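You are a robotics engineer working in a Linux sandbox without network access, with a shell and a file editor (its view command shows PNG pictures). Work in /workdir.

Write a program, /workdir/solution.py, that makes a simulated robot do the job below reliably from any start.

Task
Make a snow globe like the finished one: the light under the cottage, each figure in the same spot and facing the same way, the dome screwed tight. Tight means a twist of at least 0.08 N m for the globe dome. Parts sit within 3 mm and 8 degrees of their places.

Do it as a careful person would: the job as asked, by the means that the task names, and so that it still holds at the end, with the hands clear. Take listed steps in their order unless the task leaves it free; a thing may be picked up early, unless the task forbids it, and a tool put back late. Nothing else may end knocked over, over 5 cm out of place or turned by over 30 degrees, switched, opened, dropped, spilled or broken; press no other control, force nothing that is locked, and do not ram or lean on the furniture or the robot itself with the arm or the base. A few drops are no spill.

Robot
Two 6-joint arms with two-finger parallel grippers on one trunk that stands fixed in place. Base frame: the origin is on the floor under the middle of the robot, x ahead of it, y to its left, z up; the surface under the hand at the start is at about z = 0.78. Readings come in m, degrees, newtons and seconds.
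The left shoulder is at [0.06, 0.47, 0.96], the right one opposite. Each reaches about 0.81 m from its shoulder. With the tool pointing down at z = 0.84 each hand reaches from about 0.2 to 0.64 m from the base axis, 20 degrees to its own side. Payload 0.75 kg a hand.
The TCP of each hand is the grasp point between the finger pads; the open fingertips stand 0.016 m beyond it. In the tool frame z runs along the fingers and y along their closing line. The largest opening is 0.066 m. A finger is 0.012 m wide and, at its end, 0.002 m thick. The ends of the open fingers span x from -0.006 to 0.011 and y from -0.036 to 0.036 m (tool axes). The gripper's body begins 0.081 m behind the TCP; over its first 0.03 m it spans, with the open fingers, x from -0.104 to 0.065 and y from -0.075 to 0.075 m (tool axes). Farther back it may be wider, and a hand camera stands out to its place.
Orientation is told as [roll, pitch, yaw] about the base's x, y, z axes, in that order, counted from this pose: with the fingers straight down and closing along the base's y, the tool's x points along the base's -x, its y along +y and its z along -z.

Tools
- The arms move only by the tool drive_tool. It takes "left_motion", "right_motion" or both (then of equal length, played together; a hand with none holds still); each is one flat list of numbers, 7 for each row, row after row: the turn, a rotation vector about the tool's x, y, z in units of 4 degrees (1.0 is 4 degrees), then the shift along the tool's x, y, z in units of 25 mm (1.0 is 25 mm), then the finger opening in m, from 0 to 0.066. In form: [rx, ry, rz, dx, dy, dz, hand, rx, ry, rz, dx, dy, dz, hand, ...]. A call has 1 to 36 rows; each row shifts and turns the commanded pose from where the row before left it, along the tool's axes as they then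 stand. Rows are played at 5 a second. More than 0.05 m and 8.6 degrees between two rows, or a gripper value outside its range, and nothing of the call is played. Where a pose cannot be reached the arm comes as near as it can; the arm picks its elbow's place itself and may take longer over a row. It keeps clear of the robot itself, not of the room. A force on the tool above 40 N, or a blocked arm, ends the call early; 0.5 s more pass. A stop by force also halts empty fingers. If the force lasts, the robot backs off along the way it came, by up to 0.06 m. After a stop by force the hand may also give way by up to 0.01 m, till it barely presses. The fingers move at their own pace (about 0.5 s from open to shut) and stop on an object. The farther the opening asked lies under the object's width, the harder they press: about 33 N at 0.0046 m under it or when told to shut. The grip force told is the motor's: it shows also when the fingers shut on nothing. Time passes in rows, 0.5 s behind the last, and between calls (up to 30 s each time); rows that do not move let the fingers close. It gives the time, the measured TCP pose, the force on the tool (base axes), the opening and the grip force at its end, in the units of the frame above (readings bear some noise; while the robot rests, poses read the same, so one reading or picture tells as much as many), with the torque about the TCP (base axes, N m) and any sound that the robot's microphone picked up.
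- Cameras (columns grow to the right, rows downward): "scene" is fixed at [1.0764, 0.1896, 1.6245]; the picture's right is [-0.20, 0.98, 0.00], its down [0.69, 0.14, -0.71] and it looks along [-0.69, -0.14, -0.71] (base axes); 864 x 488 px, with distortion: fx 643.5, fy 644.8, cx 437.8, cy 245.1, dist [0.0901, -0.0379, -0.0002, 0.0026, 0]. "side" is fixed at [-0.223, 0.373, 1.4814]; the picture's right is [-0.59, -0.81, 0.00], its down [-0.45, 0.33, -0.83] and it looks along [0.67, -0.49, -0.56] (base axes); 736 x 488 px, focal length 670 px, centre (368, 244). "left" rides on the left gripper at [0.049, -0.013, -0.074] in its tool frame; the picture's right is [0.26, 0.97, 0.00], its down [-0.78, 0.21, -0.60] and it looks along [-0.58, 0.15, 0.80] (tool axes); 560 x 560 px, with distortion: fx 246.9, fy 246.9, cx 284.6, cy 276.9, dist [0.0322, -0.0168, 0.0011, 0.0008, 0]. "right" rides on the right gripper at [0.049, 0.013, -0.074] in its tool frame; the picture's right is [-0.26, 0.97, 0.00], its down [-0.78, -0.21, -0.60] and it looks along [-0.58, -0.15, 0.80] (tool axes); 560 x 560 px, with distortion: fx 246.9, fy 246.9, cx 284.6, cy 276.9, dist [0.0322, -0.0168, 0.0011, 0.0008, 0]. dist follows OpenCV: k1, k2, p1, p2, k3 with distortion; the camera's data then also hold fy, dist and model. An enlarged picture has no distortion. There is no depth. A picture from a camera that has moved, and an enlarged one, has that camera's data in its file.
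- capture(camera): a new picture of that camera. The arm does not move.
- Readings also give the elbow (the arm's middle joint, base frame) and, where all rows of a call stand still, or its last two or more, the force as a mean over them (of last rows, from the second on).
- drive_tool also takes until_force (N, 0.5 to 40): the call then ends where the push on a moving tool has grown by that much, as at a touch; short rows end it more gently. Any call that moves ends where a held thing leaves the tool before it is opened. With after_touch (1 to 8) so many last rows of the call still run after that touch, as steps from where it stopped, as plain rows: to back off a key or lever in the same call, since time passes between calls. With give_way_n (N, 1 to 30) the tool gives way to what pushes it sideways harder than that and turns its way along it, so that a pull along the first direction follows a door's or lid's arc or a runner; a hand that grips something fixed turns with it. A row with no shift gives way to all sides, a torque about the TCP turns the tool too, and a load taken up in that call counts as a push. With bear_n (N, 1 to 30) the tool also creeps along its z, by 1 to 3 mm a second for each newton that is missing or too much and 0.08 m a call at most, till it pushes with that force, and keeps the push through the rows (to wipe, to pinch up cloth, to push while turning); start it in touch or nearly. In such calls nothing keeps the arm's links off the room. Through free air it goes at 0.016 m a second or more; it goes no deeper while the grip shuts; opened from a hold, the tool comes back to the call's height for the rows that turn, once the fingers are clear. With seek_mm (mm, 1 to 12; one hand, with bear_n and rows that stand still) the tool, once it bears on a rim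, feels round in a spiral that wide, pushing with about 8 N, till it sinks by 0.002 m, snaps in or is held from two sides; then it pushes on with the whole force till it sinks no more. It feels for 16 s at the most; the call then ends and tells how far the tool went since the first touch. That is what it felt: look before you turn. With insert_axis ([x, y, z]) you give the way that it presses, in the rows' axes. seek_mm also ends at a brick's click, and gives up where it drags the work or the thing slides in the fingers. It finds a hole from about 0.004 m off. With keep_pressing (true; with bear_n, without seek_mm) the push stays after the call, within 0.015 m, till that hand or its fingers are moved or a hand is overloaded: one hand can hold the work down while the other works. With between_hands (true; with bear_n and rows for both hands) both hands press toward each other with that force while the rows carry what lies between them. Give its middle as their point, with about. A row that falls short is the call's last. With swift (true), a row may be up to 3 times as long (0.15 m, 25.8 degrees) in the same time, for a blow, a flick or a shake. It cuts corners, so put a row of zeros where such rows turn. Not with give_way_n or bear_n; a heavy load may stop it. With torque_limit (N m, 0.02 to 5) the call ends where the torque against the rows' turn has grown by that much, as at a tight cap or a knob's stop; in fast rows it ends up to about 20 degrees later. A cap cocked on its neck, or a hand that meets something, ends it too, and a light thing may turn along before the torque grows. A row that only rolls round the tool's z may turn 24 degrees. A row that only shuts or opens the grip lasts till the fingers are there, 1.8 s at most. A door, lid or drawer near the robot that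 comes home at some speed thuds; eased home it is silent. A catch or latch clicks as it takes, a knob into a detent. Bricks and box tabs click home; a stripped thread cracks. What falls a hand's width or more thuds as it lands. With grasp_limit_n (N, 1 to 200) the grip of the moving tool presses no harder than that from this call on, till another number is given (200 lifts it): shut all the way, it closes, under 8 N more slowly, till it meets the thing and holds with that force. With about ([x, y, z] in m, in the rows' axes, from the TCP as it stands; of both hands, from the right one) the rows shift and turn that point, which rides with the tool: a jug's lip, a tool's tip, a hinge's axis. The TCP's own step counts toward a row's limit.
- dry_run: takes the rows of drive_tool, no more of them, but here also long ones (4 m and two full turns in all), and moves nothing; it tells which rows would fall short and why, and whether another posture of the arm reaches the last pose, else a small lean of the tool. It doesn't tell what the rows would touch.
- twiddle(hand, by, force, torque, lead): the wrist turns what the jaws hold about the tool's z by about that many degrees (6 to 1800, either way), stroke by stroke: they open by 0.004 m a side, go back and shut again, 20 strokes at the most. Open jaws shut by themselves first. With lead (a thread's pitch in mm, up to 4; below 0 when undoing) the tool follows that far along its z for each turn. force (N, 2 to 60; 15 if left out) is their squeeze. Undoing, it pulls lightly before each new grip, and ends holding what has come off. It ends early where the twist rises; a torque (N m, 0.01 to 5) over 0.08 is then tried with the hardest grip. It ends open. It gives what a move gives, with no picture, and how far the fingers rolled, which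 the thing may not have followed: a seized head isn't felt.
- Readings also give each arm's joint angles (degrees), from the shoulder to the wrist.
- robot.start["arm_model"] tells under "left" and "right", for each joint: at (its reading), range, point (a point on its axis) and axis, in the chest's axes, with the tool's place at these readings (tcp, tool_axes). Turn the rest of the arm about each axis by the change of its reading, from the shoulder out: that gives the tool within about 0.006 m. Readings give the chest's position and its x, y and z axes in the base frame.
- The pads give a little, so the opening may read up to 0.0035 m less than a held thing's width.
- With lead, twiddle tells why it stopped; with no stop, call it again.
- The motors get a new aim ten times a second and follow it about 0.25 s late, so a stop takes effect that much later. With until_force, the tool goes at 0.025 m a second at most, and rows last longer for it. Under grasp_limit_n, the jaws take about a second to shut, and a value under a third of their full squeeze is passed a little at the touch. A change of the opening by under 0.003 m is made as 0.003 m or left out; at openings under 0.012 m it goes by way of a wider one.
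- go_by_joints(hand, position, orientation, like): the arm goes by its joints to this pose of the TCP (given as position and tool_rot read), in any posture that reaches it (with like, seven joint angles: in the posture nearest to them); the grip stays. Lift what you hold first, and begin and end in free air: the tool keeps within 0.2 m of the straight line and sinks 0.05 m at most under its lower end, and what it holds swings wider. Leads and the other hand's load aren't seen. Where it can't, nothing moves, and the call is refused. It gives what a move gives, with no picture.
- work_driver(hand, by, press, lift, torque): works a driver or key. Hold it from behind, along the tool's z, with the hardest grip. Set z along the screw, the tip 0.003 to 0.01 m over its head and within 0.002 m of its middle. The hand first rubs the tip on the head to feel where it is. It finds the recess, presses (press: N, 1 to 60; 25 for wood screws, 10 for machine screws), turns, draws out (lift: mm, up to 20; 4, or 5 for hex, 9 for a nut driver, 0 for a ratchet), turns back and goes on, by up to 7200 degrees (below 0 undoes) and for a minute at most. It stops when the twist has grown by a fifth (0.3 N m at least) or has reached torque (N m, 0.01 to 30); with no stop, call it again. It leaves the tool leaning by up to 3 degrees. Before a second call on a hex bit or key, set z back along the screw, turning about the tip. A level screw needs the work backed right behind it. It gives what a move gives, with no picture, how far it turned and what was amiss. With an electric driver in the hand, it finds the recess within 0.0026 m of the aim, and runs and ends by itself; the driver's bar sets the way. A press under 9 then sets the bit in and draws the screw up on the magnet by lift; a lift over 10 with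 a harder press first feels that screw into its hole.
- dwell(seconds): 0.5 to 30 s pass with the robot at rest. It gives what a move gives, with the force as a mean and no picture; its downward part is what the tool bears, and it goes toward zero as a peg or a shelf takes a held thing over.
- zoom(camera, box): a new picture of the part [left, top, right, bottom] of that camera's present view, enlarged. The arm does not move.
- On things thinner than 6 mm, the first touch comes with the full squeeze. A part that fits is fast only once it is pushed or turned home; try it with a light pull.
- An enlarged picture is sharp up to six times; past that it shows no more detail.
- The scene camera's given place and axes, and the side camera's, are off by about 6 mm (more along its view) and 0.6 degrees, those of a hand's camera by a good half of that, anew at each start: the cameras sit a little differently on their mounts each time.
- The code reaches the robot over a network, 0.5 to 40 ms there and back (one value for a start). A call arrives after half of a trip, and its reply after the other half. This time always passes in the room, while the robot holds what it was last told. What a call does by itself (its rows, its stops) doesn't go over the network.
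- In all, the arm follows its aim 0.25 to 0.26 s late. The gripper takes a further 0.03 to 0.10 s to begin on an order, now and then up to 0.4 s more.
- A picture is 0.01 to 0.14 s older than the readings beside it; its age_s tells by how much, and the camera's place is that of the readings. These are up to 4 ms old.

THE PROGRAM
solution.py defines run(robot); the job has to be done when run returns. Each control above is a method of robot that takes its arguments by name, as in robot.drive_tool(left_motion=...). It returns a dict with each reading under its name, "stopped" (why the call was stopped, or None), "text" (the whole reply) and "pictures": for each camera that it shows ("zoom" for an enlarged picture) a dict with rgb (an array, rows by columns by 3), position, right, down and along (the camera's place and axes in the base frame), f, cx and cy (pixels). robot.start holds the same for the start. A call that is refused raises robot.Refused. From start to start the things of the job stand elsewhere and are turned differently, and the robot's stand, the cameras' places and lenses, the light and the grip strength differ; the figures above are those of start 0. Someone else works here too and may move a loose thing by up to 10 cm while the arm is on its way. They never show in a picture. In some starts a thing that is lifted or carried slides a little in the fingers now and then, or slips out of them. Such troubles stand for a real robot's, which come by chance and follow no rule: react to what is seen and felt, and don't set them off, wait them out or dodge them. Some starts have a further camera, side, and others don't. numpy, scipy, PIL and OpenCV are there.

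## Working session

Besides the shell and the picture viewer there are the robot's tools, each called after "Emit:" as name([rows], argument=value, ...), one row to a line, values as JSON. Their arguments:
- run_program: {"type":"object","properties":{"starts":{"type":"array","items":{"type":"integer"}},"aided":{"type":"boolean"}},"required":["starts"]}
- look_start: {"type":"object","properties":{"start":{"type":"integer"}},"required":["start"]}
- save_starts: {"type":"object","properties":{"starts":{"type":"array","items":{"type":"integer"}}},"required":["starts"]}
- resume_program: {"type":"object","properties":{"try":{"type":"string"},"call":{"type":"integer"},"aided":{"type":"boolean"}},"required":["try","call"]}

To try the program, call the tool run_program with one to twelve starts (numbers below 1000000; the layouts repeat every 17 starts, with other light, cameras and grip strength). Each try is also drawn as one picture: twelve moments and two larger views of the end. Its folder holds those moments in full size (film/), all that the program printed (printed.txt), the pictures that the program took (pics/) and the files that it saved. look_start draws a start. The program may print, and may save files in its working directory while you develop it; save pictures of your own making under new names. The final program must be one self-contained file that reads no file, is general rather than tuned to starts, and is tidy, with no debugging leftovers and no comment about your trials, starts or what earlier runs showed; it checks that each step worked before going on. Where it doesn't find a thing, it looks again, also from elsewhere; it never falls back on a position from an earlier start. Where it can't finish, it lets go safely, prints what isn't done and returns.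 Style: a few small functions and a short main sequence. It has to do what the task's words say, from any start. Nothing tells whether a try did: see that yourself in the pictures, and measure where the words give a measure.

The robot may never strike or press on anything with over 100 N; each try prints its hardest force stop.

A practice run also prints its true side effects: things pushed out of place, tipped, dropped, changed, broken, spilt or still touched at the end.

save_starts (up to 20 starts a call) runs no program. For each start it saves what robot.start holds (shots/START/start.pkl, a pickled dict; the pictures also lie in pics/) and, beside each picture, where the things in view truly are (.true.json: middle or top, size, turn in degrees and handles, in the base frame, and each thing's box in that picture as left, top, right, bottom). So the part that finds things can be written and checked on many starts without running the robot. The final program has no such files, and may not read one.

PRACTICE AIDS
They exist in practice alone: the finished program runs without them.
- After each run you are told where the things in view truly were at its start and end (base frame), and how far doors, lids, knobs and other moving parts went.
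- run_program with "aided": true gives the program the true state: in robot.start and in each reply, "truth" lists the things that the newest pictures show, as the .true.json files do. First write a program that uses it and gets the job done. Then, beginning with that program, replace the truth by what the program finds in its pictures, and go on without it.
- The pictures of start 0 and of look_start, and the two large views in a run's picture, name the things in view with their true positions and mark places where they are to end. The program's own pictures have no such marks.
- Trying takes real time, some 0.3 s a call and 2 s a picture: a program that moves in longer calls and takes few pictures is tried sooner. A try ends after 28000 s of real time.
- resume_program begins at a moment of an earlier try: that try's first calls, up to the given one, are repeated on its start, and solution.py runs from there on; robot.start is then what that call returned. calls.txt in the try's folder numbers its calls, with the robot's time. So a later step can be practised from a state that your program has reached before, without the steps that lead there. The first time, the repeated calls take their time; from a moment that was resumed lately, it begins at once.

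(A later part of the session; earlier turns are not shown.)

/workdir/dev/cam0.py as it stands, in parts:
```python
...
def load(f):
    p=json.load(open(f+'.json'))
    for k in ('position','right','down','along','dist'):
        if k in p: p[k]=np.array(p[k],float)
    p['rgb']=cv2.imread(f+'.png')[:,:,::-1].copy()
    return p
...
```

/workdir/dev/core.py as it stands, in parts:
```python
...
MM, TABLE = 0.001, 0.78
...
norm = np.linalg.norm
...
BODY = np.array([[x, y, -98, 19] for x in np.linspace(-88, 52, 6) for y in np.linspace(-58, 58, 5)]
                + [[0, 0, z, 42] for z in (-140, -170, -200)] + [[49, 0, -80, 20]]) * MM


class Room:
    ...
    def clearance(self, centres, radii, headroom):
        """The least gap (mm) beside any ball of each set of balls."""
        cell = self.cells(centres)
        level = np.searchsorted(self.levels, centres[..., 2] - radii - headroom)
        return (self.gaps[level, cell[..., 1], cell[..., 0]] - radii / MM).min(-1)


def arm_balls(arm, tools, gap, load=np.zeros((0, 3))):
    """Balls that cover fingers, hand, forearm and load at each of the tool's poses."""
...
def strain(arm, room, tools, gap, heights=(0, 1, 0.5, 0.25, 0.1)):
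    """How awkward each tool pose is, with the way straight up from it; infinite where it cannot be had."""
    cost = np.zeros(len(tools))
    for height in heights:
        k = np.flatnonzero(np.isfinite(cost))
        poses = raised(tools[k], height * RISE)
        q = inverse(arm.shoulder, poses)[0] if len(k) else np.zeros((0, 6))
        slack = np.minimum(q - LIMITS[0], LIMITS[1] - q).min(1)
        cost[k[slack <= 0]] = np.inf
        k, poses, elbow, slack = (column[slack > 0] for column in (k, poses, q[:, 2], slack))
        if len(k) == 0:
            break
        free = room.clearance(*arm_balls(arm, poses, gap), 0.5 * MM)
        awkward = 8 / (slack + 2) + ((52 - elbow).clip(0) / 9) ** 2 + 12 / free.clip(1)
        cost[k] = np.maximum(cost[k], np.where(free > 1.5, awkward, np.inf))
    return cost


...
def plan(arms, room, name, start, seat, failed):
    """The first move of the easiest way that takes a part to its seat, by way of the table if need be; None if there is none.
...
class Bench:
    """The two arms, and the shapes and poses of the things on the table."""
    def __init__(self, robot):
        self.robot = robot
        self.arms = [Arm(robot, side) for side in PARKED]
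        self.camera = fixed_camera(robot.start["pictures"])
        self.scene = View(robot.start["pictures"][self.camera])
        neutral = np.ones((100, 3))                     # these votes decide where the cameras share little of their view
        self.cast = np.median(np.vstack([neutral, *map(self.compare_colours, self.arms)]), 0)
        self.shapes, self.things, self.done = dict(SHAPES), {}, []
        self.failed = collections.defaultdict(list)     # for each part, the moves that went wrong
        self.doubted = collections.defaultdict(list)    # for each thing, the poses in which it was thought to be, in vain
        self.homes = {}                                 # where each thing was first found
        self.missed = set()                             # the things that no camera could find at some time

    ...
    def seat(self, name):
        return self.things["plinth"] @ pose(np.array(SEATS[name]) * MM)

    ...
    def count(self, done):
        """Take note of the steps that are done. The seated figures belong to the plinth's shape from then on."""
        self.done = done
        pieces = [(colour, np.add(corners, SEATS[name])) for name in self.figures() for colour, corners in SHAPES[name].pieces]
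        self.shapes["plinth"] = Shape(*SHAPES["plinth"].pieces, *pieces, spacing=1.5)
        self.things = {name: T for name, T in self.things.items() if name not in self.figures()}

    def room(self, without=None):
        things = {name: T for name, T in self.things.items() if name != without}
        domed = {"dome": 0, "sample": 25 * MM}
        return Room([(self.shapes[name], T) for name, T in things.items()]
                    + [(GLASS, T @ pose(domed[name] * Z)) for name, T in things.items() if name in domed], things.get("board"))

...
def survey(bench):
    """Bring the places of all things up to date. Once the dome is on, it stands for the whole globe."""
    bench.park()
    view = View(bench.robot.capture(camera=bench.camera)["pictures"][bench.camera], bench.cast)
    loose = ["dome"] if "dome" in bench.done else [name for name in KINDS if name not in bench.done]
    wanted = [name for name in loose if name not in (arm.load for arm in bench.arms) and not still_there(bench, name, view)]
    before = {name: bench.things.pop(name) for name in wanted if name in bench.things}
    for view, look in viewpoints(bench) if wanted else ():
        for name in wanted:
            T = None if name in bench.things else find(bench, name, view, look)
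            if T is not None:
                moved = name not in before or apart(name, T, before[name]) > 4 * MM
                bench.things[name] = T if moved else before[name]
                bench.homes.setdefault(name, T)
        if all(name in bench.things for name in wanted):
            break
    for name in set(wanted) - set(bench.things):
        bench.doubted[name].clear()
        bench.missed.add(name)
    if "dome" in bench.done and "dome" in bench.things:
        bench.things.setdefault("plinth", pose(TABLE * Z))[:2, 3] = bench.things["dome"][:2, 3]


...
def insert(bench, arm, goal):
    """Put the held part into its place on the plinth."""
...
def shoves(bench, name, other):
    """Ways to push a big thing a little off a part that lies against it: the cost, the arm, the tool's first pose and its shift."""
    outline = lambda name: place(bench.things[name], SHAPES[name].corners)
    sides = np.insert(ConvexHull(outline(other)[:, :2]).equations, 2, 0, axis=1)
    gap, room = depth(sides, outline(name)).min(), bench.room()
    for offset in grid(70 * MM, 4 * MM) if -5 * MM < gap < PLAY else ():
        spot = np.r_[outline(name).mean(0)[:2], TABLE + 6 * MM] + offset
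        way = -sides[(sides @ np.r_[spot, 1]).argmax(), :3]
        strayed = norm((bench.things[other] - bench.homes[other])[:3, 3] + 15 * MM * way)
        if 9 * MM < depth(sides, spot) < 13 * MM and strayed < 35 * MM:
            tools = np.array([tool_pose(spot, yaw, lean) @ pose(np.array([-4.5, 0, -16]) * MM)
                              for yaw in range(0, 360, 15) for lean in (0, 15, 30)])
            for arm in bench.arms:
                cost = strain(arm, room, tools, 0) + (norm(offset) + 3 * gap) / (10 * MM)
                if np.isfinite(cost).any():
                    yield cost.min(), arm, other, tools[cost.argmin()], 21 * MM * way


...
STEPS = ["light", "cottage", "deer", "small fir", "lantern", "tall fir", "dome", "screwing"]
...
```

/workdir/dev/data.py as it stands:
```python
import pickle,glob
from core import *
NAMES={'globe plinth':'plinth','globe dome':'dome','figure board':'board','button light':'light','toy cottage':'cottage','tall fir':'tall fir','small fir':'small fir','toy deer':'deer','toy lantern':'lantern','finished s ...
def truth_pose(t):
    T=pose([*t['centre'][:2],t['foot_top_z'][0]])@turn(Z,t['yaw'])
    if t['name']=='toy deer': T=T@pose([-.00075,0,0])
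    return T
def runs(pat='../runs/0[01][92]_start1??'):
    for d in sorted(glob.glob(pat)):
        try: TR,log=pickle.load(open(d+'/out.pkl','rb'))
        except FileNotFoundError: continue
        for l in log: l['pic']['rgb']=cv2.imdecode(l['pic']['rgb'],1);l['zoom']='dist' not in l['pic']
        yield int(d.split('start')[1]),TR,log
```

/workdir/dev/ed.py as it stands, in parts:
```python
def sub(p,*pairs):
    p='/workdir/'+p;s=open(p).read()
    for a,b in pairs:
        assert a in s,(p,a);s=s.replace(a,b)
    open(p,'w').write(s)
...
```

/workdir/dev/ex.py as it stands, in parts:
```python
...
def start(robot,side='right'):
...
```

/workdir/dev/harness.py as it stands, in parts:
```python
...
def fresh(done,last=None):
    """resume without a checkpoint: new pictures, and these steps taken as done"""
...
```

```bash
cd /workdir && cat dev/t68.py; cat dev/ed.py; cat dev/harness.py; cat dev/judge.py; cat dev/build.py
```

```text
from data import *
import types
EDGE=np.array([.126,0,-.127]);out=[]
arm=types.SimpleNamespace(shoulder=np.zeros(3))
def gap(T):
    b,r=arm_balls(arm,T[None],.03);d=(norm((b-EDGE)[...,::2].clip(0),axis=-1)-r)[0]/MM;return d.min(),int(d.argmin())
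for f in sorted(glob.glob('../runs/*/dump.pkl'))[-60:]:
    try: lags=pickle.load(open(f,'rb'))[1]
    except Exception: continue
    g=[(*gap(forward(arm.shoulder,l[2])),i) for i,l in enumerate(lags)]
    if g and min(g)[0]<45: print(f[8:22],[(round(a),b,i) for a,b,i in g if a<45][:24])
def sub(p,*pairs):
    p='/workdir/'+p;s=open(p).read()
    for a,b in pairs:
        assert a in s,(p,a);s=s.replace(a,b)
    open(p,'w').write(s)
def cut(p,a,b,new):
    p='/workdir/'+p;s=open(p).read();i=s.index(a);j=s.index(b,i) if b else len(s)
    open(p,'w').write(s[:i]+new+s[j:])
import sys,os,time,pickle,traceback
import core
from core import *
from data import NAMES,truth_pose
from dv import draw
np.set_printoptions(precision=1,suppress=True,linewidth=200,floatmode='fixed')
F=open('log.txt','w');N=[0];S={'b':None,'fits':[]}
def log(*a):
    b=S['b'];t=max(x.reply['time'] for x in b.arms) if b else 0
    print(f'{t:5.0f}',*a,file=F,flush=True)
def snap(tag,view,items,others=()):
    N[0]+=1;cv2.imwrite(f'v{N[0]:03d}_{tag.replace(" ","")}.jpg',draw(view,items,others,crop=False,size=560));return N[0]
def truth(r):
    out={}
    for t in r.get('truth',[]):
        if t['name'] in NAMES:
            out[NAMES[t['name']]]=truth_pose(t);S.setdefault('raw',{})[NAMES[t['name']]]=t
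    return out
D=np.array([1e3,1e3,1e3,57.3,57.3,57.3])
def wrap(obj,name):
    def deco(fn):
        old=getattr(obj,name);setattr(obj,name,lambda *a,**k:fn(old,*a,**k))
    return deco
@wrap(core.Bench,'__init__')
def _(old,self,robot): old(self,robot);S['b']=self
@wrap(core,'refine')
def _(old,view,shape,T,*a,**k):
    r=old(view,shape,T,*a,**k);S['fits'].append((view,shape,r[0],r[1]));return r
def told(arm,name):
    th=truth(arm.reply)
    if name in th and 'plinth' in th:
        t=S['raw'][name];p=place(inv(th['plinth']),np.array(t['centre']))/MM-SEATS[name]-SHAPES[name].middle/MM
        return f"TRUE rel {p} yaw {(t['yaw']-S['raw']['plinth']['yaw']+180)%360-180:.0f} tilt {t['tilt']} pl {S['raw']['plinth']['centre'][:2]} {S['raw']['plinth']['yaw']}"
    return ''
@wrap(core,'sight')
def _(old,bench,arm,name,reach,*a):
    S['then']=(arm.tool[:3,3]-S.get('at',0))/MM;S['fits']=[];s0=arm.shoulder.copy();T0=bench.things[name];H=arm.held;T1=lambda:bench.things.get(name,S['fits'][0][2])
    try: return old(bench,arm,name,reach,*a)
    finally:
      if S['fits']:
        v,sh,T,q=max([f for f in S['fits'] if f[1] is bench.shapes[name]],key=lambda f:f[3]);items=[(sh,T1())];x=''
        if arm.load and len(S['fits'])>1 and 'plinth' in bench.things:
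            items.append((SHAPES[arm.load],arm.tool@arm.held));rel=inv(bench.seat(arm.load))@arm.tool@arm.held
            x=f"held {S.get('like',(0,0))[1]:.2f} moved {norm(step_to(H,arm.held)[:3])/MM:.1f},{norm(step_to(H,arm.held)[3:])*57:.1f} rel {rel[:3,3]/MM} tilt {rel[:2,2]*57}"+(f" yaw {heading(rel[:2,0]):.1f}" if arm.load not in ROUND else '')+f" Fz {arm.reply[arm.side+'_ft_force'][2]} miss {S['miss']} then {S['then']}"
        n=snap(name,v,items)
        log(f' v{n} {name} {q:.2f} shift',(arm.shoulder-s0)[:2]/MM,x or step_to(T0,T1())*D)
@wrap(core,'likeliest')
def _(old,*a): S['like']=old(*a);return S['like']
@wrap(core,'plan')
def _(old,arms,room,name,*a):
    t=time.time();m=old(arms,room,name,*a)
    if m is None: log('== no plan',name);return m
    l=[np.degrees(np.arctan2(-T[2,0],-T[2,2])) for T in(m.start@m.grasp,m.goal@m.grasp)]
    log('==',name,m.arm.side,'lean',np.round(l),'w',m.width,'bite',BITES[int(np.flatnonzero((grasps(name)[0]==m.grasp).all((1,2)))[0])%len(BITES)][:2],'from',m.start[:3,3].round(3).tolist(),'to','seat' if m.final else m.goal[:3,3].round(3).tolist(),f'{time.time()-t:.1f}s');return m
@wrap(core,'prepare')
def _(old,bench,arm): old(bench,arm);log(' prepared',arm.side,'cam',arm.camera_shift/MM,'off',arm.offsets,'sh',(arm.shoulder-arm.base)/MM)
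@wrap(core.Arm,'find_fingers')
def _(old,arm):
    S['fits']=[];old(arm);f=S['fits'];log(' fingers',*[f'{T[:3,3]/MM} {q:.2f}' for _,_,T,q in f[-3:]],'rival',max([q for _,_,T,q in f if norm(T[:3,3]+arm.camera_shift)>3*MM],default=0).round(2))
@wrap(core.Arm,'grip')
def _(old,arm,opening,**k):
    old(arm,opening,**k)
    if opening==0: log(' gap',round(arm.gap/MM,1),'F',arm.reply[arm.side+'_finger_force'],'miss',S.get('miss'),'trim',arm.trim/MM)
@wrap(core.Arm,'alight')
def _(old,arm,T,*a,**k): old(arm,T,*a,**k);S['miss']=(arm.tool-T)[:3,3]/MM;S['at']=arm.tool[:3,3]-arm.shoulder;S['at']=arm.tool[:3,3]
@wrap(core.Arm,'note')
def _(old,arm,r):
    old(arm,r)
    if S['b']:
        for l in r.get('text','').split('\n'):
            if 'sound' in l or 'heard' in l or 'reach' in l or l.startswith('stopped'): log(' !!',l[:200])
@wrap(core,'let_go')
def _(old,arm,*a):
    name=arm.load;x=told(arm,name) if name else '';r=old(arm,*a)
    if name and x: log(' before letting go',x);log(' after',told(arm,name))
    return r
@wrap(core,'check_seat')
def _(old,bench,arm,name):
    try: return old(bench,arm,name)
    finally:
        v,sh,T,q=S['fits'][-1];T,q=S.get('like',(T,q))
        if sh is SHAPES[name]: o=inv(bench.seat(name))@T;log(f' v{snap("seat"+name,v,[(sh,T)])} SEAT {name} {q:.2f}',o[:3,3]/MM,f'tilt {angle(o[:3,2],Z):.1f} yaw {heading(o[:,0]):.1f}')
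@wrap(core,'find')
def _(old,bench,name,view,look):
    S['ex']=[];T=old(bench,name,view,look);best=max([e for e in S['ex'] if e[0] is not view] or S['ex'] or [None],key=lambda e:e and e[1])
    if best: N[0]+=1;cv2.imwrite(f'v{N[0]:03d}_find{name.replace(" ","")}.jpg',draw(best[0],[(bench.shapes[name],best[2])],size=400))
    x=f"{name[:3]} {'MISS' if T is None else ''}{best[1]*100 if best else 0:.0f}"
    if T is not None: x+=f' {T[0,3]:.3f},{T[1,3]:.3f},{(T[2,3]-TABLE)/MM:.0f}'+(f' y{heading(T[:,0]):.0f}' if name not in ROUND else '')+(f' tilt{angle(T[:3,2],Z):.0f}' if T[2,2]<.99 else '')
    S['found'].append(x);return T
@wrap(core,'examine')
def _(old,bench,name,view,*a): r=old(bench,name,view,*a);S['ex'].append((view,*r));return r
@wrap(core,'survey')
def _(old,bench):
    S['found']=[];S['fits']=[]
    try: old(bench)
    finally:
        S['fits']=[];S['ex']=[]
        if S['found']: log('SURVEY',f'v{N[0]}',' | '.join(S['found']))
@wrap(core,'twist')
def _(old,arm,poses,tw):
    n=len(tw);r=old(arm,poses,tw);truth(arm.reply);d,p=(S.get('raw',{}).get(n,dict(yaw=0,centre=[0,0,0],tilt=0)) for n in('dome','plinth'))
    log(' twists',*[round(t*100) for t in tw[n:]],r,'Fz',arm.reply[arm.side+'_ft_force'][2],'dome',d['centre'][2],'pl',p['yaw'],p['centre'][:2]);return r
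@wrap(core,'screw')
def _(old,bench):
    try: old(bench)
    finally:
        if 'dome' in bench.things: log(' twists height',round((bench.things['dome']-bench.seat('dome'))[2,3]/MM,1))
@wrap(core,'astray')
def _(old,bench,*a):
    S['fits']=[];t=time.process_time();r=old(bench,*a);f=S['fits'];nm={id(v):k for k,v in SHAPES.items()}
    n=snap('astray',f[0][0],[(f[0][1],f[0][2])])
    log(f' v{n} CHECK {f[0][3]:.2f}',*[f'{nm[id(x[1])][:3]}{x[3]*100:.0f}' for x in f[1:]],'MISSED %s'%r if r else '',f'{time.process_time()-t:.0f}s');return r
@wrap(core,'straighten')
def _(old,bench,arm,*a):
    log(' STRAIGHT from',told(arm,'dome'));old(bench,arm,*a);log(' STRAIGHT to',told(arm,'dome'),'pltilt',S.get('raw',{}).get('plinth',{}).get('tilt'))
def final(robot):
    r=robot.capture(camera='scene');th=truth(r)
    if 'plinth' not in th: return
    o=[]
    for n in SEATS:
        if n in th:
            t=S['raw'][n];p=place(inv(th['plinth']),np.array(t['centre']))/MM-SEATS[n]-SHAPES[n].middle/MM;y=(t['yaw']-S['raw']['plinth']['yaw']+180)%360-180
            o.append(n[:3]+(' ok' if norm(p)<2.2 and t['tilt']<4 and (n in ROUND or abs(y)<4) else f" BAD {p} yaw {y:.0f} tilt {t['tilt']}"))
    log('FINAL',*o,'plinth',S['raw']['plinth']['centre'][:2],S['raw']['plinth']['yaw'])
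# ---- dumps and checkpoints
import copy
S['calls']=0;S['holds']=[];S['lags']=[]
class Counting:
    def __init__(s,r): s.r=r;s.start=r.start;s.Refused=r.Refused
    def __getattr__(s,k):
        def f(**a):
            S['calls']+=1;r=getattr(s.r,k)(**a)
            if k=='zoom': S['pic']=r['pictures']['zoom']
            return r
        return f
@wrap(core,'check_hold')
def _(old,arm,*nearby):
    d=dict(load=arm.load,tool=arm.tool,held=arm.held,gap=arm.gap,plinth=nearby[0][1] if nearby else None,seated=list(S['b'].done),truth=arm.reply.get('truth'),n=N[0]+1)
    S['holds'].append(d)
    try: old(arm,*nearby);d['after']=arm.held
    finally:
        v=S['fits'][-1][0];T,q=S['like'];d.update(png=cv2.imencode('.jpg',S['pic']['rgb'],[1,97])[1],pic={k:v for k,v in S['pic'].items() if k!='rgb'},frame=v.frame.copy(),share=q)
        cv2.imwrite(f'v{N[0]+1:03d}h.jpg',draw(v,[(SHAPES[arm.load],T)],crop=False,size=400))
@wrap(core.Arm,'follow')
def _(old,arm,path,*a,**k):
    before=arm.read.copy();old(arm,path,*a,**k);S['lags'].append((arm.side,arm.load,arm.aim.copy(),arm.read.copy(),arm.way.copy(),before,arm.reply[arm.side+'_ft_force'],arm.reply[arm.side+'_torque']))
def checkpoint(bench,tag):
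    st=dict(things=copy.deepcopy(bench.things),seated=list(bench.done),arms=[{k:copy.deepcopy(v) for k,v in vars(a).items() if k not in('robot','lens')} for a in bench.arms],calls=S['calls'])
    for a in st['arms']: a['reply']={k:v for k,v in a['reply'].items() if k!='pictures'}
    pickle.dump(st,open(f"cp{S['calls']}.pkl",'wb'));log('CP',S['calls'],tag)
@wrap(core,'survey')
def _(old,bench): checkpoint(bench,'survey');old(bench)
@wrap(core,'screw')
def _(old,bench,*a): checkpoint(bench,'screw');return old(bench,*a)
def resume(robot,folder,call):
    """make the next Bench take over the state at that checkpoint"""
    import dv
    robot.start['pictures']={c:dv.load(sorted(__import__('glob').glob(f'/workdir/runs/*{folder[3:]}/pics/000_{c}.png'))[-1][:-4]) for c in('scene','left','right')}
    robot.start.setdefault('arm_model',pickle.load(open('/workdir/shots/0/start.pkl','rb'))['arm_model'])
    S['calls']=call;f=f'/workdir/runs/{folder}/cp{call}.pkl'
    if not os.path.exists(f): return
    st=pickle.load(open(f,'rb'))
    @wrap(core.Bench,'__init__')
    def _(old,self,robot):
        old(self,robot)
        self.count(list(st['seated']))
        self.things=st['things']
        for a,d in zip(self.arms,st['arms']): vars(a).update(d)
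def run(robot,main=None):
    import builtins
    core.print=lambda *a:(log('PRINT',*a),builtins.print(*a))
    try: (main or core.run)(Counting(robot))
    except Exception: log(traceback.format_exc());raise
    finally:
        if S.get('tw'): log(' twists',S['tw'])
        pickle.dump((S['holds'],S['lags']),open('dump.pkl','wb'))
    final(robot);log('END')

def part(folder,call,steps=None,main=None):
    def go(robot):
        resume(robot,folder,call)
        if steps: core.STEPS[:]=core.STEPS[core.STEPS.index(steps[0]):core.STEPS.index(steps[-1])+1]
        run(robot,main)
    return go

def fresh(done,last=None):
    """resume without a checkpoint: new pictures, and these steps taken as done"""
    def go(robot):
        pics={}
        for c in('scene','left','right'): r=robot.capture(camera=c);pics[c]=r['pictures'][c]
        robot.start['pictures']=pics
        robot.start.setdefault('arm_model',pickle.load(open('/workdir/shots/0/start.pkl','rb'))['arm_model'])
        @wrap(core.Bench,'__init__')
        def _(old,self,robot): old(self,robot);self.count(core.STEPS[:done])
        if last: core.STEPS[:]=core.STEPS[:last]
        run(robot)
    return go
@wrap(core,'make_room')
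def _(old,bench,name):
    t=time.time();f=lambda:[(n,S['raw'][n]['centre'],S['raw'][n]['yaw']) for n in(name,'board','plinth') if n in truth(bench.robot.capture(camera='scene'))]
    log(' ROOM before',f())
    try: old(bench,name)
    finally: log(' ROOM after',f(),f'{time.time()-t:.0f}s')
@wrap(core,'shoves')
def _(old,bench,name,other):
    t=time.time();r=list(old(bench,name,other))
    if r: c,a,o,T,s=min(r,key=first);log(' SHOVE',other,len(r),f'cost {c:.1f}',a.side,T[:3,3].round(3).tolist(),s/MM,f'{time.time()-t:.0f}s')
    return r
"""judge the end state of the last batch from the reply's true places (paste the 'at the end' lines on stdin)"""
import sys,re,numpy as np
S={'button light':(0,22,37),'toy cottage':(0,22,52.5),'tall fir':(-36,8,64.2),'small fir':(36,8,53.2),'toy deer':(-13.3,-28,50),'toy lantern':(22,-30,59.2),'globe dome':(0,0,95.5)}
for line in sys.stdin:
    th={m[0].strip():(np.array(eval(m[1]))*1e3,float(m[2])) for m in re.findall(r'([a-z ]+) middle (\[[^]]*\]), turned (-?[\d.]+)',line)}
    if 'globe plinth' not in th: continue
    p,a=th['globe plinth'];c,s=np.cos(np.radians(a)),np.sin(np.radians(a));R=np.array([[c,-s,0],[s,c,0],[0,0,1]]);p[2]=780
    print(*[f"{n.split()[-2 if 'fir' in n else -1]} {np.linalg.norm(R.T@(th[n][0]-p)-v):.1f}"+(f"/{(th[n][1]-a+180)%360-180:.0f}deg" if n in('toy cottage','toy deer') else '') if n in th else n+' unseen' for n,v in S.items()],sep=' | ')
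import glob
src=''.join(open(f).read() for f in sorted(glob.glob('/workdir/src/?_*.py')))
open('/workdir/dev/core.py','w').write(src)
```

```bash
cd /workdir/dev && grep -l "plan(" t*.py; cat data.py; for f in $(grep -l "plan(" t*.py | tail -3); do echo "--- $f"; cat $f; done; ls ../shots | tr '\n' ' '; nproc
```

```text
t13.py
t46.py
t47.py
t63.py
t65.py
import pickle,glob
from core import *
NAMES={'globe plinth':'plinth','globe dome':'dome','figure board':'board','button light':'light','toy cottage':'cottage','tall fir':'tall fir','small fir':'small fir','toy deer':'deer','toy lantern':'lantern','finished snow globe':'sample'}
def truth_pose(t):
    T=pose([*t['centre'][:2],t['foot_top_z'][0]])@turn(Z,t['yaw'])
    if t['name']=='toy deer': T=T@pose([-.00075,0,0])
    return T
def runs(pat='../runs/0[01][92]_start1??'):
    for d in sorted(glob.glob(pat)):
        try: TR,log=pickle.load(open(d+'/out.pkl','rb'))
        except FileNotFoundError: continue
        for l in log: l['pic']['rgb']=cv2.imdecode(l['pic']['rgb'],1);l['zoom']='dist' not in l['pic']
        yield int(d.split('start')[1]),TR,log
--- t47.py
"""planner over shifted layouts with random turns"""
import sys,time,types,pickle
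from t13 import *
st=pickle.load(open('../shots/0/start.pkl','rb'))
arms=[Arm(types.SimpleNamespace(start=st),s) for s in('left','right')]
rng=np.random.default_rng(int(sys.argv[1]));t0=time.time();n=bad=0
ORDER=['light','cottage','deer','small fir','lantern','tall fir','dome']
while time.time()-t0<float(sys.argv[2]):
    k=rng.integers(17);th=layout(k)
    if 'sample' not in th: th['sample']=pose(th['dome'][:3,3]-[0,.175,0])
    d=np.r_[rng.uniform(.32,.54),rng.uniform(-.26,-.02),TABLE]-th['plinth'][:3,3]
    if abs(d).max()>.11 or min(T[0,3] for T in th.values())+d[0]<.22: continue
    th={n:pose(d)@T for n,T in th.items()}
    th['plinth']=th['plinth']@turn(Z,90*rng.integers(4)+rng.uniform(-25,25)-heading(th['plinth'][:,0]));th['cottage']=spun('cottage',th['cottage'],rng.uniform(0,360))
    b=Bench.__new__(Bench);b.things=th;b.shapes=SHAPES;b.done=[];out=[];fail=False;p=th['plinth']
    for name in ORDER:
        s=name[:3]+':'
        for step in range(6):
            try: m=plan(arms,b.room(name),name,th[name],b.seat(name),[])
            except Trouble:
                room=b.room(name);c=np.array([access(a,room,name,[th[name],raised(b.seat(name),.005*(name=='light'))])[0] for a in arms])
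                s+=f'FAIL{th[name][:2,3].round(2).tolist()} pick{np.isfinite(c[:,0]).sum(1)} seat{np.isfinite(c[:,1]).sum(1)} relays{len(relays(room,name))}';fail=True;th[name]=b.seat(name);break
            l=[np.degrees(np.arctan2(-T[2,0],-T[2,2])) for T in(m.start@m.grasp,m.goal@m.grasp)]
            s+=f'{m.arm.side[0]}{l[0]:.0f}'+(f'>{l[1]:.0f}' if abs(l[0]-l[1])>2 else '')+('*' if m.width!=GRIPS[name][0][1]*MM and 'fir' in name else '')+' ';th[name]=m.goal
            if m.final: break
        out.append(s.strip())
    b.arms=arms;th['dome']=raised(b.seat('dome'),.0065);y=[]
    try: a,g,y=stroke(b);out.append(f'screw {a.side[0]}{angle(g[:3,2],-Z):.0f} {12*len(y)-12}')
    except Trouble: out.append('NOSCREW')
    n+=1;fail|=len(y)<4;bad+=fail
    print('BAD' if fail else 'ok',k,f'pl {p[0,3]:.2f},{p[1,3]:.2f} y{heading(p[:,0]):.0f} r {min(norm(p[:2,3]-a.shoulder[:2]) for a in arms):.3f}',*out,flush=True)
print('total',n,bad)
--- t63.py
"""replay one survey of a recorded run offline: folder, start, first picture, last picture, done steps"""
import sys,time,core
from emu import *
folder,s,a,z=sys.argv[1],*map(int,sys.argv[2:5]);done=STEPS[:int(sys.argv[5])];name=STEPS[len(done)]
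fs=[f[:-4] for f in sorted(glob.glob(f'../runs/{folder}/pics/*.png')) if a<=int(f.split('/')[-1][:3])<=z]
pics=[load(f) for f in fs];log=[dict(pic=p,cam='scene') for p in pics if np.allclose(p['position'],pics[0]['position'])]
scene,look,R=emulator(log);r=R();r.start=pickle.load(open(f'../shots/{s}/start.pkl','rb'));b=Bench(r);b.count(done)
b.missed=set(sys.argv[6:]);view,look=next(viewpoints(b));full=View(pics[0],b.cast)
sh=[];old=core.examine
def spy(b,n,v,*a):
    r=old(b,n,v,*a)
    if v is not view: sh.append(r[0])
    return r
core.examine=spy
for n in KINDS:
    if n in done: continue
    sh.clear();T=find(b,n,view,look)
    if T is None: print(n,'MISS');continue
    b.things[n]=T;print(n,T[:3,3].round(4),'low',place(T,SHAPES[n].corners)[:,2].min().round(4),'axis',T[:3,2].round(2),'yaw %.0f'%heading(T[:,0]),'share %.2f'%max(sh),'still %.2f'%match(full,b.shapes[n],[T],grid(4*MM,MM),1.4*KINDS[n].grain,b.screens(n,T,full.eye))[0])
pickle.dump((b.things,done),open('t63.pkl','wb'))
room=b.room(name);holds,widths,poor=grasps(name)
for d in [(0,0),(1,0),(-1,0),(0,1),(0,-1)]:
    T=pose([d[0]*MM,d[1]*MM,0])@b.things[name]
    m=plan(b.arms,room,name,T,b.seat(name),[]);print(d,m and (m.arm.side,m.width,m.goal[:3,3].round(3),m.final),[int(np.isfinite(access(arm,room,name,[T])[0]).sum()) for arm in b.arms])
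--- t65.py
"""which bites the planner takes, on true poses"""
import sys,glob,json,pickle,collections,core,os
from multiprocessing import Pool
from data import *
NEW=list(BITES)
def one(s):
    cv2.setNumThreads(1)
    class R: start=pickle.load(open(f'../shots/{s}/start.pkl','rb'))
    th={}
    for f in glob.glob(f'../shots/{s}/pics/*.true.json'):
        j=json.load(open(f));j=j if isinstance(j,list) else j.get('things',j.get('truth'))
        for t in j:
            if t['name'] in NAMES: th[NAMES[t['name']]]=t
    out=[]
    if not {'plinth','board','lantern','deer'}<=set(th): return out
    b=Bench(R());b.things={n:truth_pose(t) for n,t in th.items()}
    for n in STEPS[:6]:
        if n in th and th[n]['tilt']<5:
            row=[]
            for bites in ([(5,3,0),(1.5,3,2)],NEW):
                core.BITES[:]=bites;m=plan(b.arms,b.room(n),n,b.things[n],b.seat(n),[])
                row.append(m and (bites[int(np.flatnonzero((grasps(n)[0]==m.grasp).all((1,2)))[0])%len(bites)][0],'seat' if m.final else 'relay'))
            out.append((n,*row))
        b.count(b.done+[n])
    return out
S=sorted(int(f.split('/')[2]) for f in glob.glob('../shots/*/start.pkl'));S=[s for s in S if 3000<=s<3034]
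with Pool(4) as p: R=p.map(one,S)
for k,v in sorted(collections.Counter(x for r in R for x in r).items(),key=str): print(k,v)
0 1 10 1000 1001 1002 1003 102 103 104 105 106 107 108 11 110 113 114 116 117 118 12 13 14 15 16 17 18 19 2 20 2000 2001 2002 2003 2004 2005 2006 2007 2008 2009 2010 2011 2012 2013 2014 2015 2016 2017 2018 3 3000 3001 3002 3003 3004 3005 3006 3007 3008 3009 3010 3011 3012 3013 3014 3015 3016 3017 3018 3019 3020 3021 3022 3023 3024 3025 3026 3027 3028 3029 3030 3031 3032 3033 3034 3035 3036 3037 3038 3039 3040 3041 3042 3043 3044 3045 3046 3047 3048 3049 3050 3051 3052 3053 3054 3055 3056 3057 3058 3059 3060 3061 3062 3063 3064 3065 3066 3067 3068 3069 3070 3071 3072 3073 3074 3075 3076 3077 3078 3079 311 32 33 330 331 335 336 4 49 5 50 54321 54322 54323 6 7 777777 777778 777779 8 9 900001 900002 2
```

```bash
cd /workdir/dev && cp core.py core_106.py && cat > /tmp/e.py <<'E'
from ed import *
sub('src/e_plan.py',
('''+ [[49, 0, -80, 20]]) * MM
''','''+ [[49, 0, -80, 20]]) * MM
LEDGE = np.array([0.126, 0, -0.127])      # the upper front edge of the robot's stand, from a shoulder
'''),
('''        free = room.clearance(*arm_balls(arm, poses, gap), 0.5 * MM)
        awkward = 8 / (slack + 2) + ((52 - elbow).clip(0) / 9) ** 2 + 12 / free.clip(1)
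''','''        centres, radii = arm_balls(arm, poses, gap)
        free, off = room.clearance(centres, radii, 0.5 * MM), (centres - arm.shoulder - LEDGE)[..., ::2]
        in_stand = (radii - norm(off.clip(0), axis=-1) - off.max(-1).clip(max=0)).max(-1).clip(0) / MM
        awkward = 8 / (slack + 2) + ((52 - elbow).clip(0) / 9) ** 2 + 12 / free.clip(1) + (in_stand / 6) ** 2
'''))
sub('src/f_bench.py',("# the things that no camera could find at some time","# the things that were once not to be found, or wedged"))
sub('src/g_skills.py',("+ 15 * MM * way)","+ 20 * MM * way)"),("21 * MM * way","27 * MM * way"),
('''    bench.doubted[name].clear()
    del bench''','''    bench.doubted[name].clear()
    bench.missed.add(name)
    del bench'''))
sub('src/h_main.py',("< 24","< 28"))
E
PYTHONPATH=.:$PYTHONPATH python3 /tmp/e.py && python3 build.py && cat > t69.py <<'E'
"""plans with and without the stand's ledge, on true poses"""
import sys,glob,json,pickle,collections,core,os,time
from multiprocessing import Pool
from data import *
def one(s):
    cv2.setNumThreads(1)
    class R: start=pickle.load(open(f'../shots/{s}/start.pkl','rb'))
    th={}
    for f in glob.glob(f'../shots/{s}/pics/*.true.json'):
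        j=json.load(open(f));j=j if isinstance(j,list) else j.get('things',j.get('truth'))
        for t in j:
            if t['name'] in NAMES: th[NAMES[t['name']]]=t
    out=[]
    if not {'plinth','board','lantern','deer'}<=set(th): return out
    b=Bench(R());b.things={n:truth_pose(t) for n,t in th.items()}
    for n in STEPS[:6]:
        if n in th and th[n]['tilt']<5:
            row=[];ts=[]
            for x in (-1,.126):
                core.LEDGE[0]=x;t=time.time();m=plan(b.arms,b.room(n),n,b.things[n],b.seat(n),[]);ts.append(time.time()-t)
                row.append(m and (m.arm.side,[round(np.degrees(np.arctan2(-T[2,0],-T[2,2]))) for T in(m.start@m.grasp,m.goal@m.grasp)],m.width,'seat' if m.final else 'relay'))
            out.append((s,n,round(b.things[n][0,3],2),*row,round(ts[1],1)))
        b.count(b.done+[n])
    return out
S=sorted(int(f.split('/')[2]) for f in glob.glob('../shots/*/start.pkl'));S=[s for s in S if 3000<=s<3034]
with Pool(2) as p: R=[x for r in p.map(one,S) for x in r]
print(len(R),max(x[-1] for x in R))
for x in R:
    if x[3]!=x[4] or x[4] is None: print(x)
E
PYTHONPATH=.:$PYTHONPATH timeout 560 python3 t69.py
```

```text
200 9.7
```

```bash
cd /workdir && ls -d runs/10[0-9]* ; cat dev/full.py; cat dev/brief.sh; head -5 runs/106*/calls.txt; ls runs/106*/ | head -20; head -30 runs/106*/log.txt | cut -c1-220; df -h /workdir | tail -1
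```

```text
runs/100_start335
runs/102_start336
runs/103_start3016
runs/103_start3073
runs/103_start337
runs/103_start338
runs/104_start3016
runs/105_start3016
runs/106_start3016
import sys
sys.path.insert(0,'/workdir/dev')
import harness
run=harness.run
#!/bin/bash
# per run: lowest check shares, straightening, troubles, final
cd /workdir; n=${1:-$(ls runs | tail -1 | cut -d_ -f1)}
for d in runs/${n}_*; do echo "#### $d"; sed 's/  */ /g' $d/log.txt | awk '
/CHECK/{m=99; for(i=5;i<NF;i++){v=$i; gsub(/[a-z]/,"",v); if(v+0<m && v!=""){m=v+0;w=$i}}; c=c" "w; if($0~/MISSED/) print; next}
/ == /{p=p" "$3}
/STRAIGHT/{s=s" "$3" t"$(NF-($3=="to"?6:4))}
/PRINT|FINAL|Error|MISS|twists height/{print substr($0,1,170)}
END{print " checks"c; print " straight"s}'; done
1 4.3 s drive_tool
2 9.5 s drive_tool
3 9.6 s capture
4 9.6 s zoom
5 9.7 s zoom
calls.txt
cp0.pkl
cp104.pkl
cp123.pkl
cp151.pkl
cp170.pkl
cp196.pkl
cp22.pkl
cp228.pkl
cp247.pkl
cp268.pkl
cp289.pkl
cp314.pkl
cp332.pkl
cp353.pkl
cp374.pkl
cp395.pkl
cp446.pkl
cp59.pkl
cp78.pkl
  423 CP 0 survey
  423 SURVEY v7 sam 59 0.321,-0.469,0 y-0 | pli 63 0.365,-0.113,0 y-2 | dom 70 0.390,-0.283,0 | boa 79 0.351,0.073,1 y89 | tal 80 0.349,0.205,0 | sma 87 0.349,-0.029,14 tilt99 | lan 80 0.386,0.126,6
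  423  v8 CHECK 0.59 lig0 cot64 dee73  0s
  423 == no plan small fir
  423  ROOM before [('small fir', [0.377, -0.05, 0.79], -49.0), ('plinth', [0.367, -0.135, 0.798], -1.0)]
  423  ROOM after [('small fir', [0.377, -0.05, 0.79], -49.0), ('plinth', [0.367, -0.135, 0.798], -1.0)] 10s
  423 PRINT Trying again: the small fir cannot be brought to its place by either hand
  423 CP 22 survey
  423 SURVEY v11 tal 81 0.349,0.205,0 | sma 71 0.349,-0.029,14 tilt99 | lan 80 0.386,0.126,6
  423  v12 CHECK 0.59 lig0 cot62 dee73  0s
  423 == no plan small fir
  423  ROOM before [('small fir', [0.377, -0.05, 0.79], -49.0), ('plinth', [0.367, -0.135, 0.798], -1.0)]
  423  SHOVE board 56 cost 7.7 right [0.42, -0.028, 0.802] [-14.6  15.1  -0.0] 1s
  423  SHOVE plinth 66 cost 8.1 right [0.334, -0.039, 0.802] [  7.5 -19.6  -0.0] 0s
  476  fingers [-3.7  1.0  3.6] 0.68 [-3.4  1.0  3.4] 0.73 [-3.4  1.1  3.2] 0.78 rival 0.71
  476  v13 plinth 0.61 shift [-10.5  29.6] [ 0.0  0.0  0.5  0.1 -0.0  3.6]
  476  v14 plinth 0.60 shift [-0.2 -0.3] [ 0.0  0.0 -0.5 -0.1  0.0 -0.0]
  476  prepared right cam [ 3.4 -1.0 -3.4] off [ 0.0  0.3  0.2 -3.4 -1.7 -0.3] sh [-10.8  29.2   0.0]
  488  v15 small fir 0.71 shift [-7.9  1.8] [ 0.0  0.0 -1.3  0.0 -1.3  2.7]
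  516  ROOM after [('small fir', [0.377, -0.05, 0.79], -49.0), ('plinth', [0.367, -0.135, 0.798], -1.0)] 60s
  516 CP 59 survey
  516 SURVEY v19 boa 80 0.351,0.078,1 y91 | tal 80 0.349,0.205,0 | sma 87 0.349,-0.029,14 tilt99 | lan 79 0.384,0.132,6
  516  v20 CHECK 0.59 lig0 cot62 dee73  0s
  516 == no plan small fir
  516  ROOM before [('small fir', [0.377, -0.05, 0.79], -49.0), ('plinth', [0.367, -0.135, 0.798], -1.0)]
  516  ROOM after [('small fir', [0.377, -0.05, 0.79], -49.0), ('plinth', [0.367, -0.135, 0.798], -1.0)] 12s
  516 PRINT Trying again: the small fir cannot be brought to its place by either hand
  516 CP 78 survey
  516 SURVEY v23 tal 80 0.349,0.205,0 | sma 72 0.349,-0.029,14 tilt99 | lan 80 0.384,0.132,6
  516  v24 CHECK 0.59 lig0 cot65 dee73  0s
/dev/vda        252G  9.5G   72G  12% /
```

```bash
cd /workdir && awk '$2>415 && $2<430' runs/103_start3016/calls.txt | head -20; cat > solution.py <<'E'
import sys
sys.path.insert(0,'/workdir/dev')
import harness
run=harness.fresh(3,4)
E
cp solution.py dev/fresh34.py
```

```text
259 417.6 s drive_tool
260 423.4 s drive_tool
261 423.5 s capture
262 423.9 s zoom
263 423.9 s zoom
264 424.0 s zoom
265 424.0 s zoom
266 424.1 s zoom
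267 424.1 s zoom
268 424.2 s zoom
269 425.0 s zoom
270 426.8 s zoom
271 427.9 s zoom
272 428.4 s zoom
```

Emit:
resume_program(try="103_start3016", call=260, aided=true)

```text
start 3016: the program ran to its end; ended at 931 s after 307 calls; force stops 0; side effects: none; picture: runs/107_start3016/film.png
truly, at the start (base frame, m): globe plinth middle [0.367, -0.137, 0.798], turned -1.0 degrees; button light middle [0.441, 0.123, 0.792], turned -54.0 degrees; toy cottage middle [0.468, 0.074, 0.8], turned -61.0 degrees; tall fir middle [0.348, 0.186, 0.818], turned 105.0 degrees; small fir middle [0.31, 0.254, 0.807], turned 114.0 degrees; toy deer middle [0.315, 0.049, 0.81], turned -90.0 degrees; toy lantern middle [0.385, 0.105, 0.819], turned -90.0 degrees; globe dome middle [0.394, -0.308, 0.85], turned -71.0 degrees; figure board middle [0.35, 0.05, 0.788], turned -90.0 degrees; clear wrapper middle [0.587, -0.028, 0.785], its own corners [[0.553, -0.024, 0.78], [0.561, -0.048, 0.78], [0.62, -0.025, 0.78], [0.615, -0.011, 0.781]], 72% lying open; paste spatula middle [0.676, -0.106, 0.787], turned -147.0 degrees; fine paintbrush middle [0.65, -0.05, 0.783], turned 23.0 degrees; small sorting dish middle [0.625, -0.29, 0.793], turned -90.0 degrees; fox card middle [0.579, 0.277, 0.781], turned -48.0 degrees; soft dusting brush middle [0.524, -0.41, 0.785], turned -87.0 degrees; flat paintbrush middle [0.559, -0.4, 0.785], turned -82.0 degrees
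truly, at the end (base frame, m): globe plinth middle [0.37, -0.144, 0.798], turned 0.0 degrees; toy cottage middle [0.37, -0.121, 0.832], turned 0.0 degrees; tall fir middle [0.348, 0.186, 0.818], turned 105.0 degrees; small fir middle [0.406, -0.135, 0.833], turned -43.0 degrees; toy deer middle [0.357, -0.172, 0.83], turned 0.0 degrees; toy lantern middle [0.383, 0.117, 0.819], turned -87.0 degrees; globe dome middle [0.394, -0.308, 0.85], turned -71.0 degrees; finished snow globe middle [0.326, -0.498, 0.863], turned -82.0 degrees; soft dusting brush middle [0.524, -0.41, 0.785], turned -87.0 degrees; flat paintbrush middle [0.559, -0.4, 0.785], turned -82.0 degrees; foam tape roll middle [0.599, 0.46, 0.785], turned -90.0 degrees; greeting card middle [0.58, 0.63, 0.78], turned -84.0 degrees; paper hat cutout middle [0.576, 0.378, 0.781], turned 101.0 degrees; plywood sledge shape middle [0.611, 0.392, 0.783], turned 70.0 degrees; paper poinsettia middle [0.614, 0.395, 0.78], turned 63.0 degrees; paper poinsettia middle [0.631, 0.411, 0.781], turned -15.0 degrees
Trying again: the small fir cannot be brought to its place by either hand
Trying again: the small fir cannot be brought to its place by either hand
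Trying again: the small fir does not sit in its place
The snow globe is finished.
```

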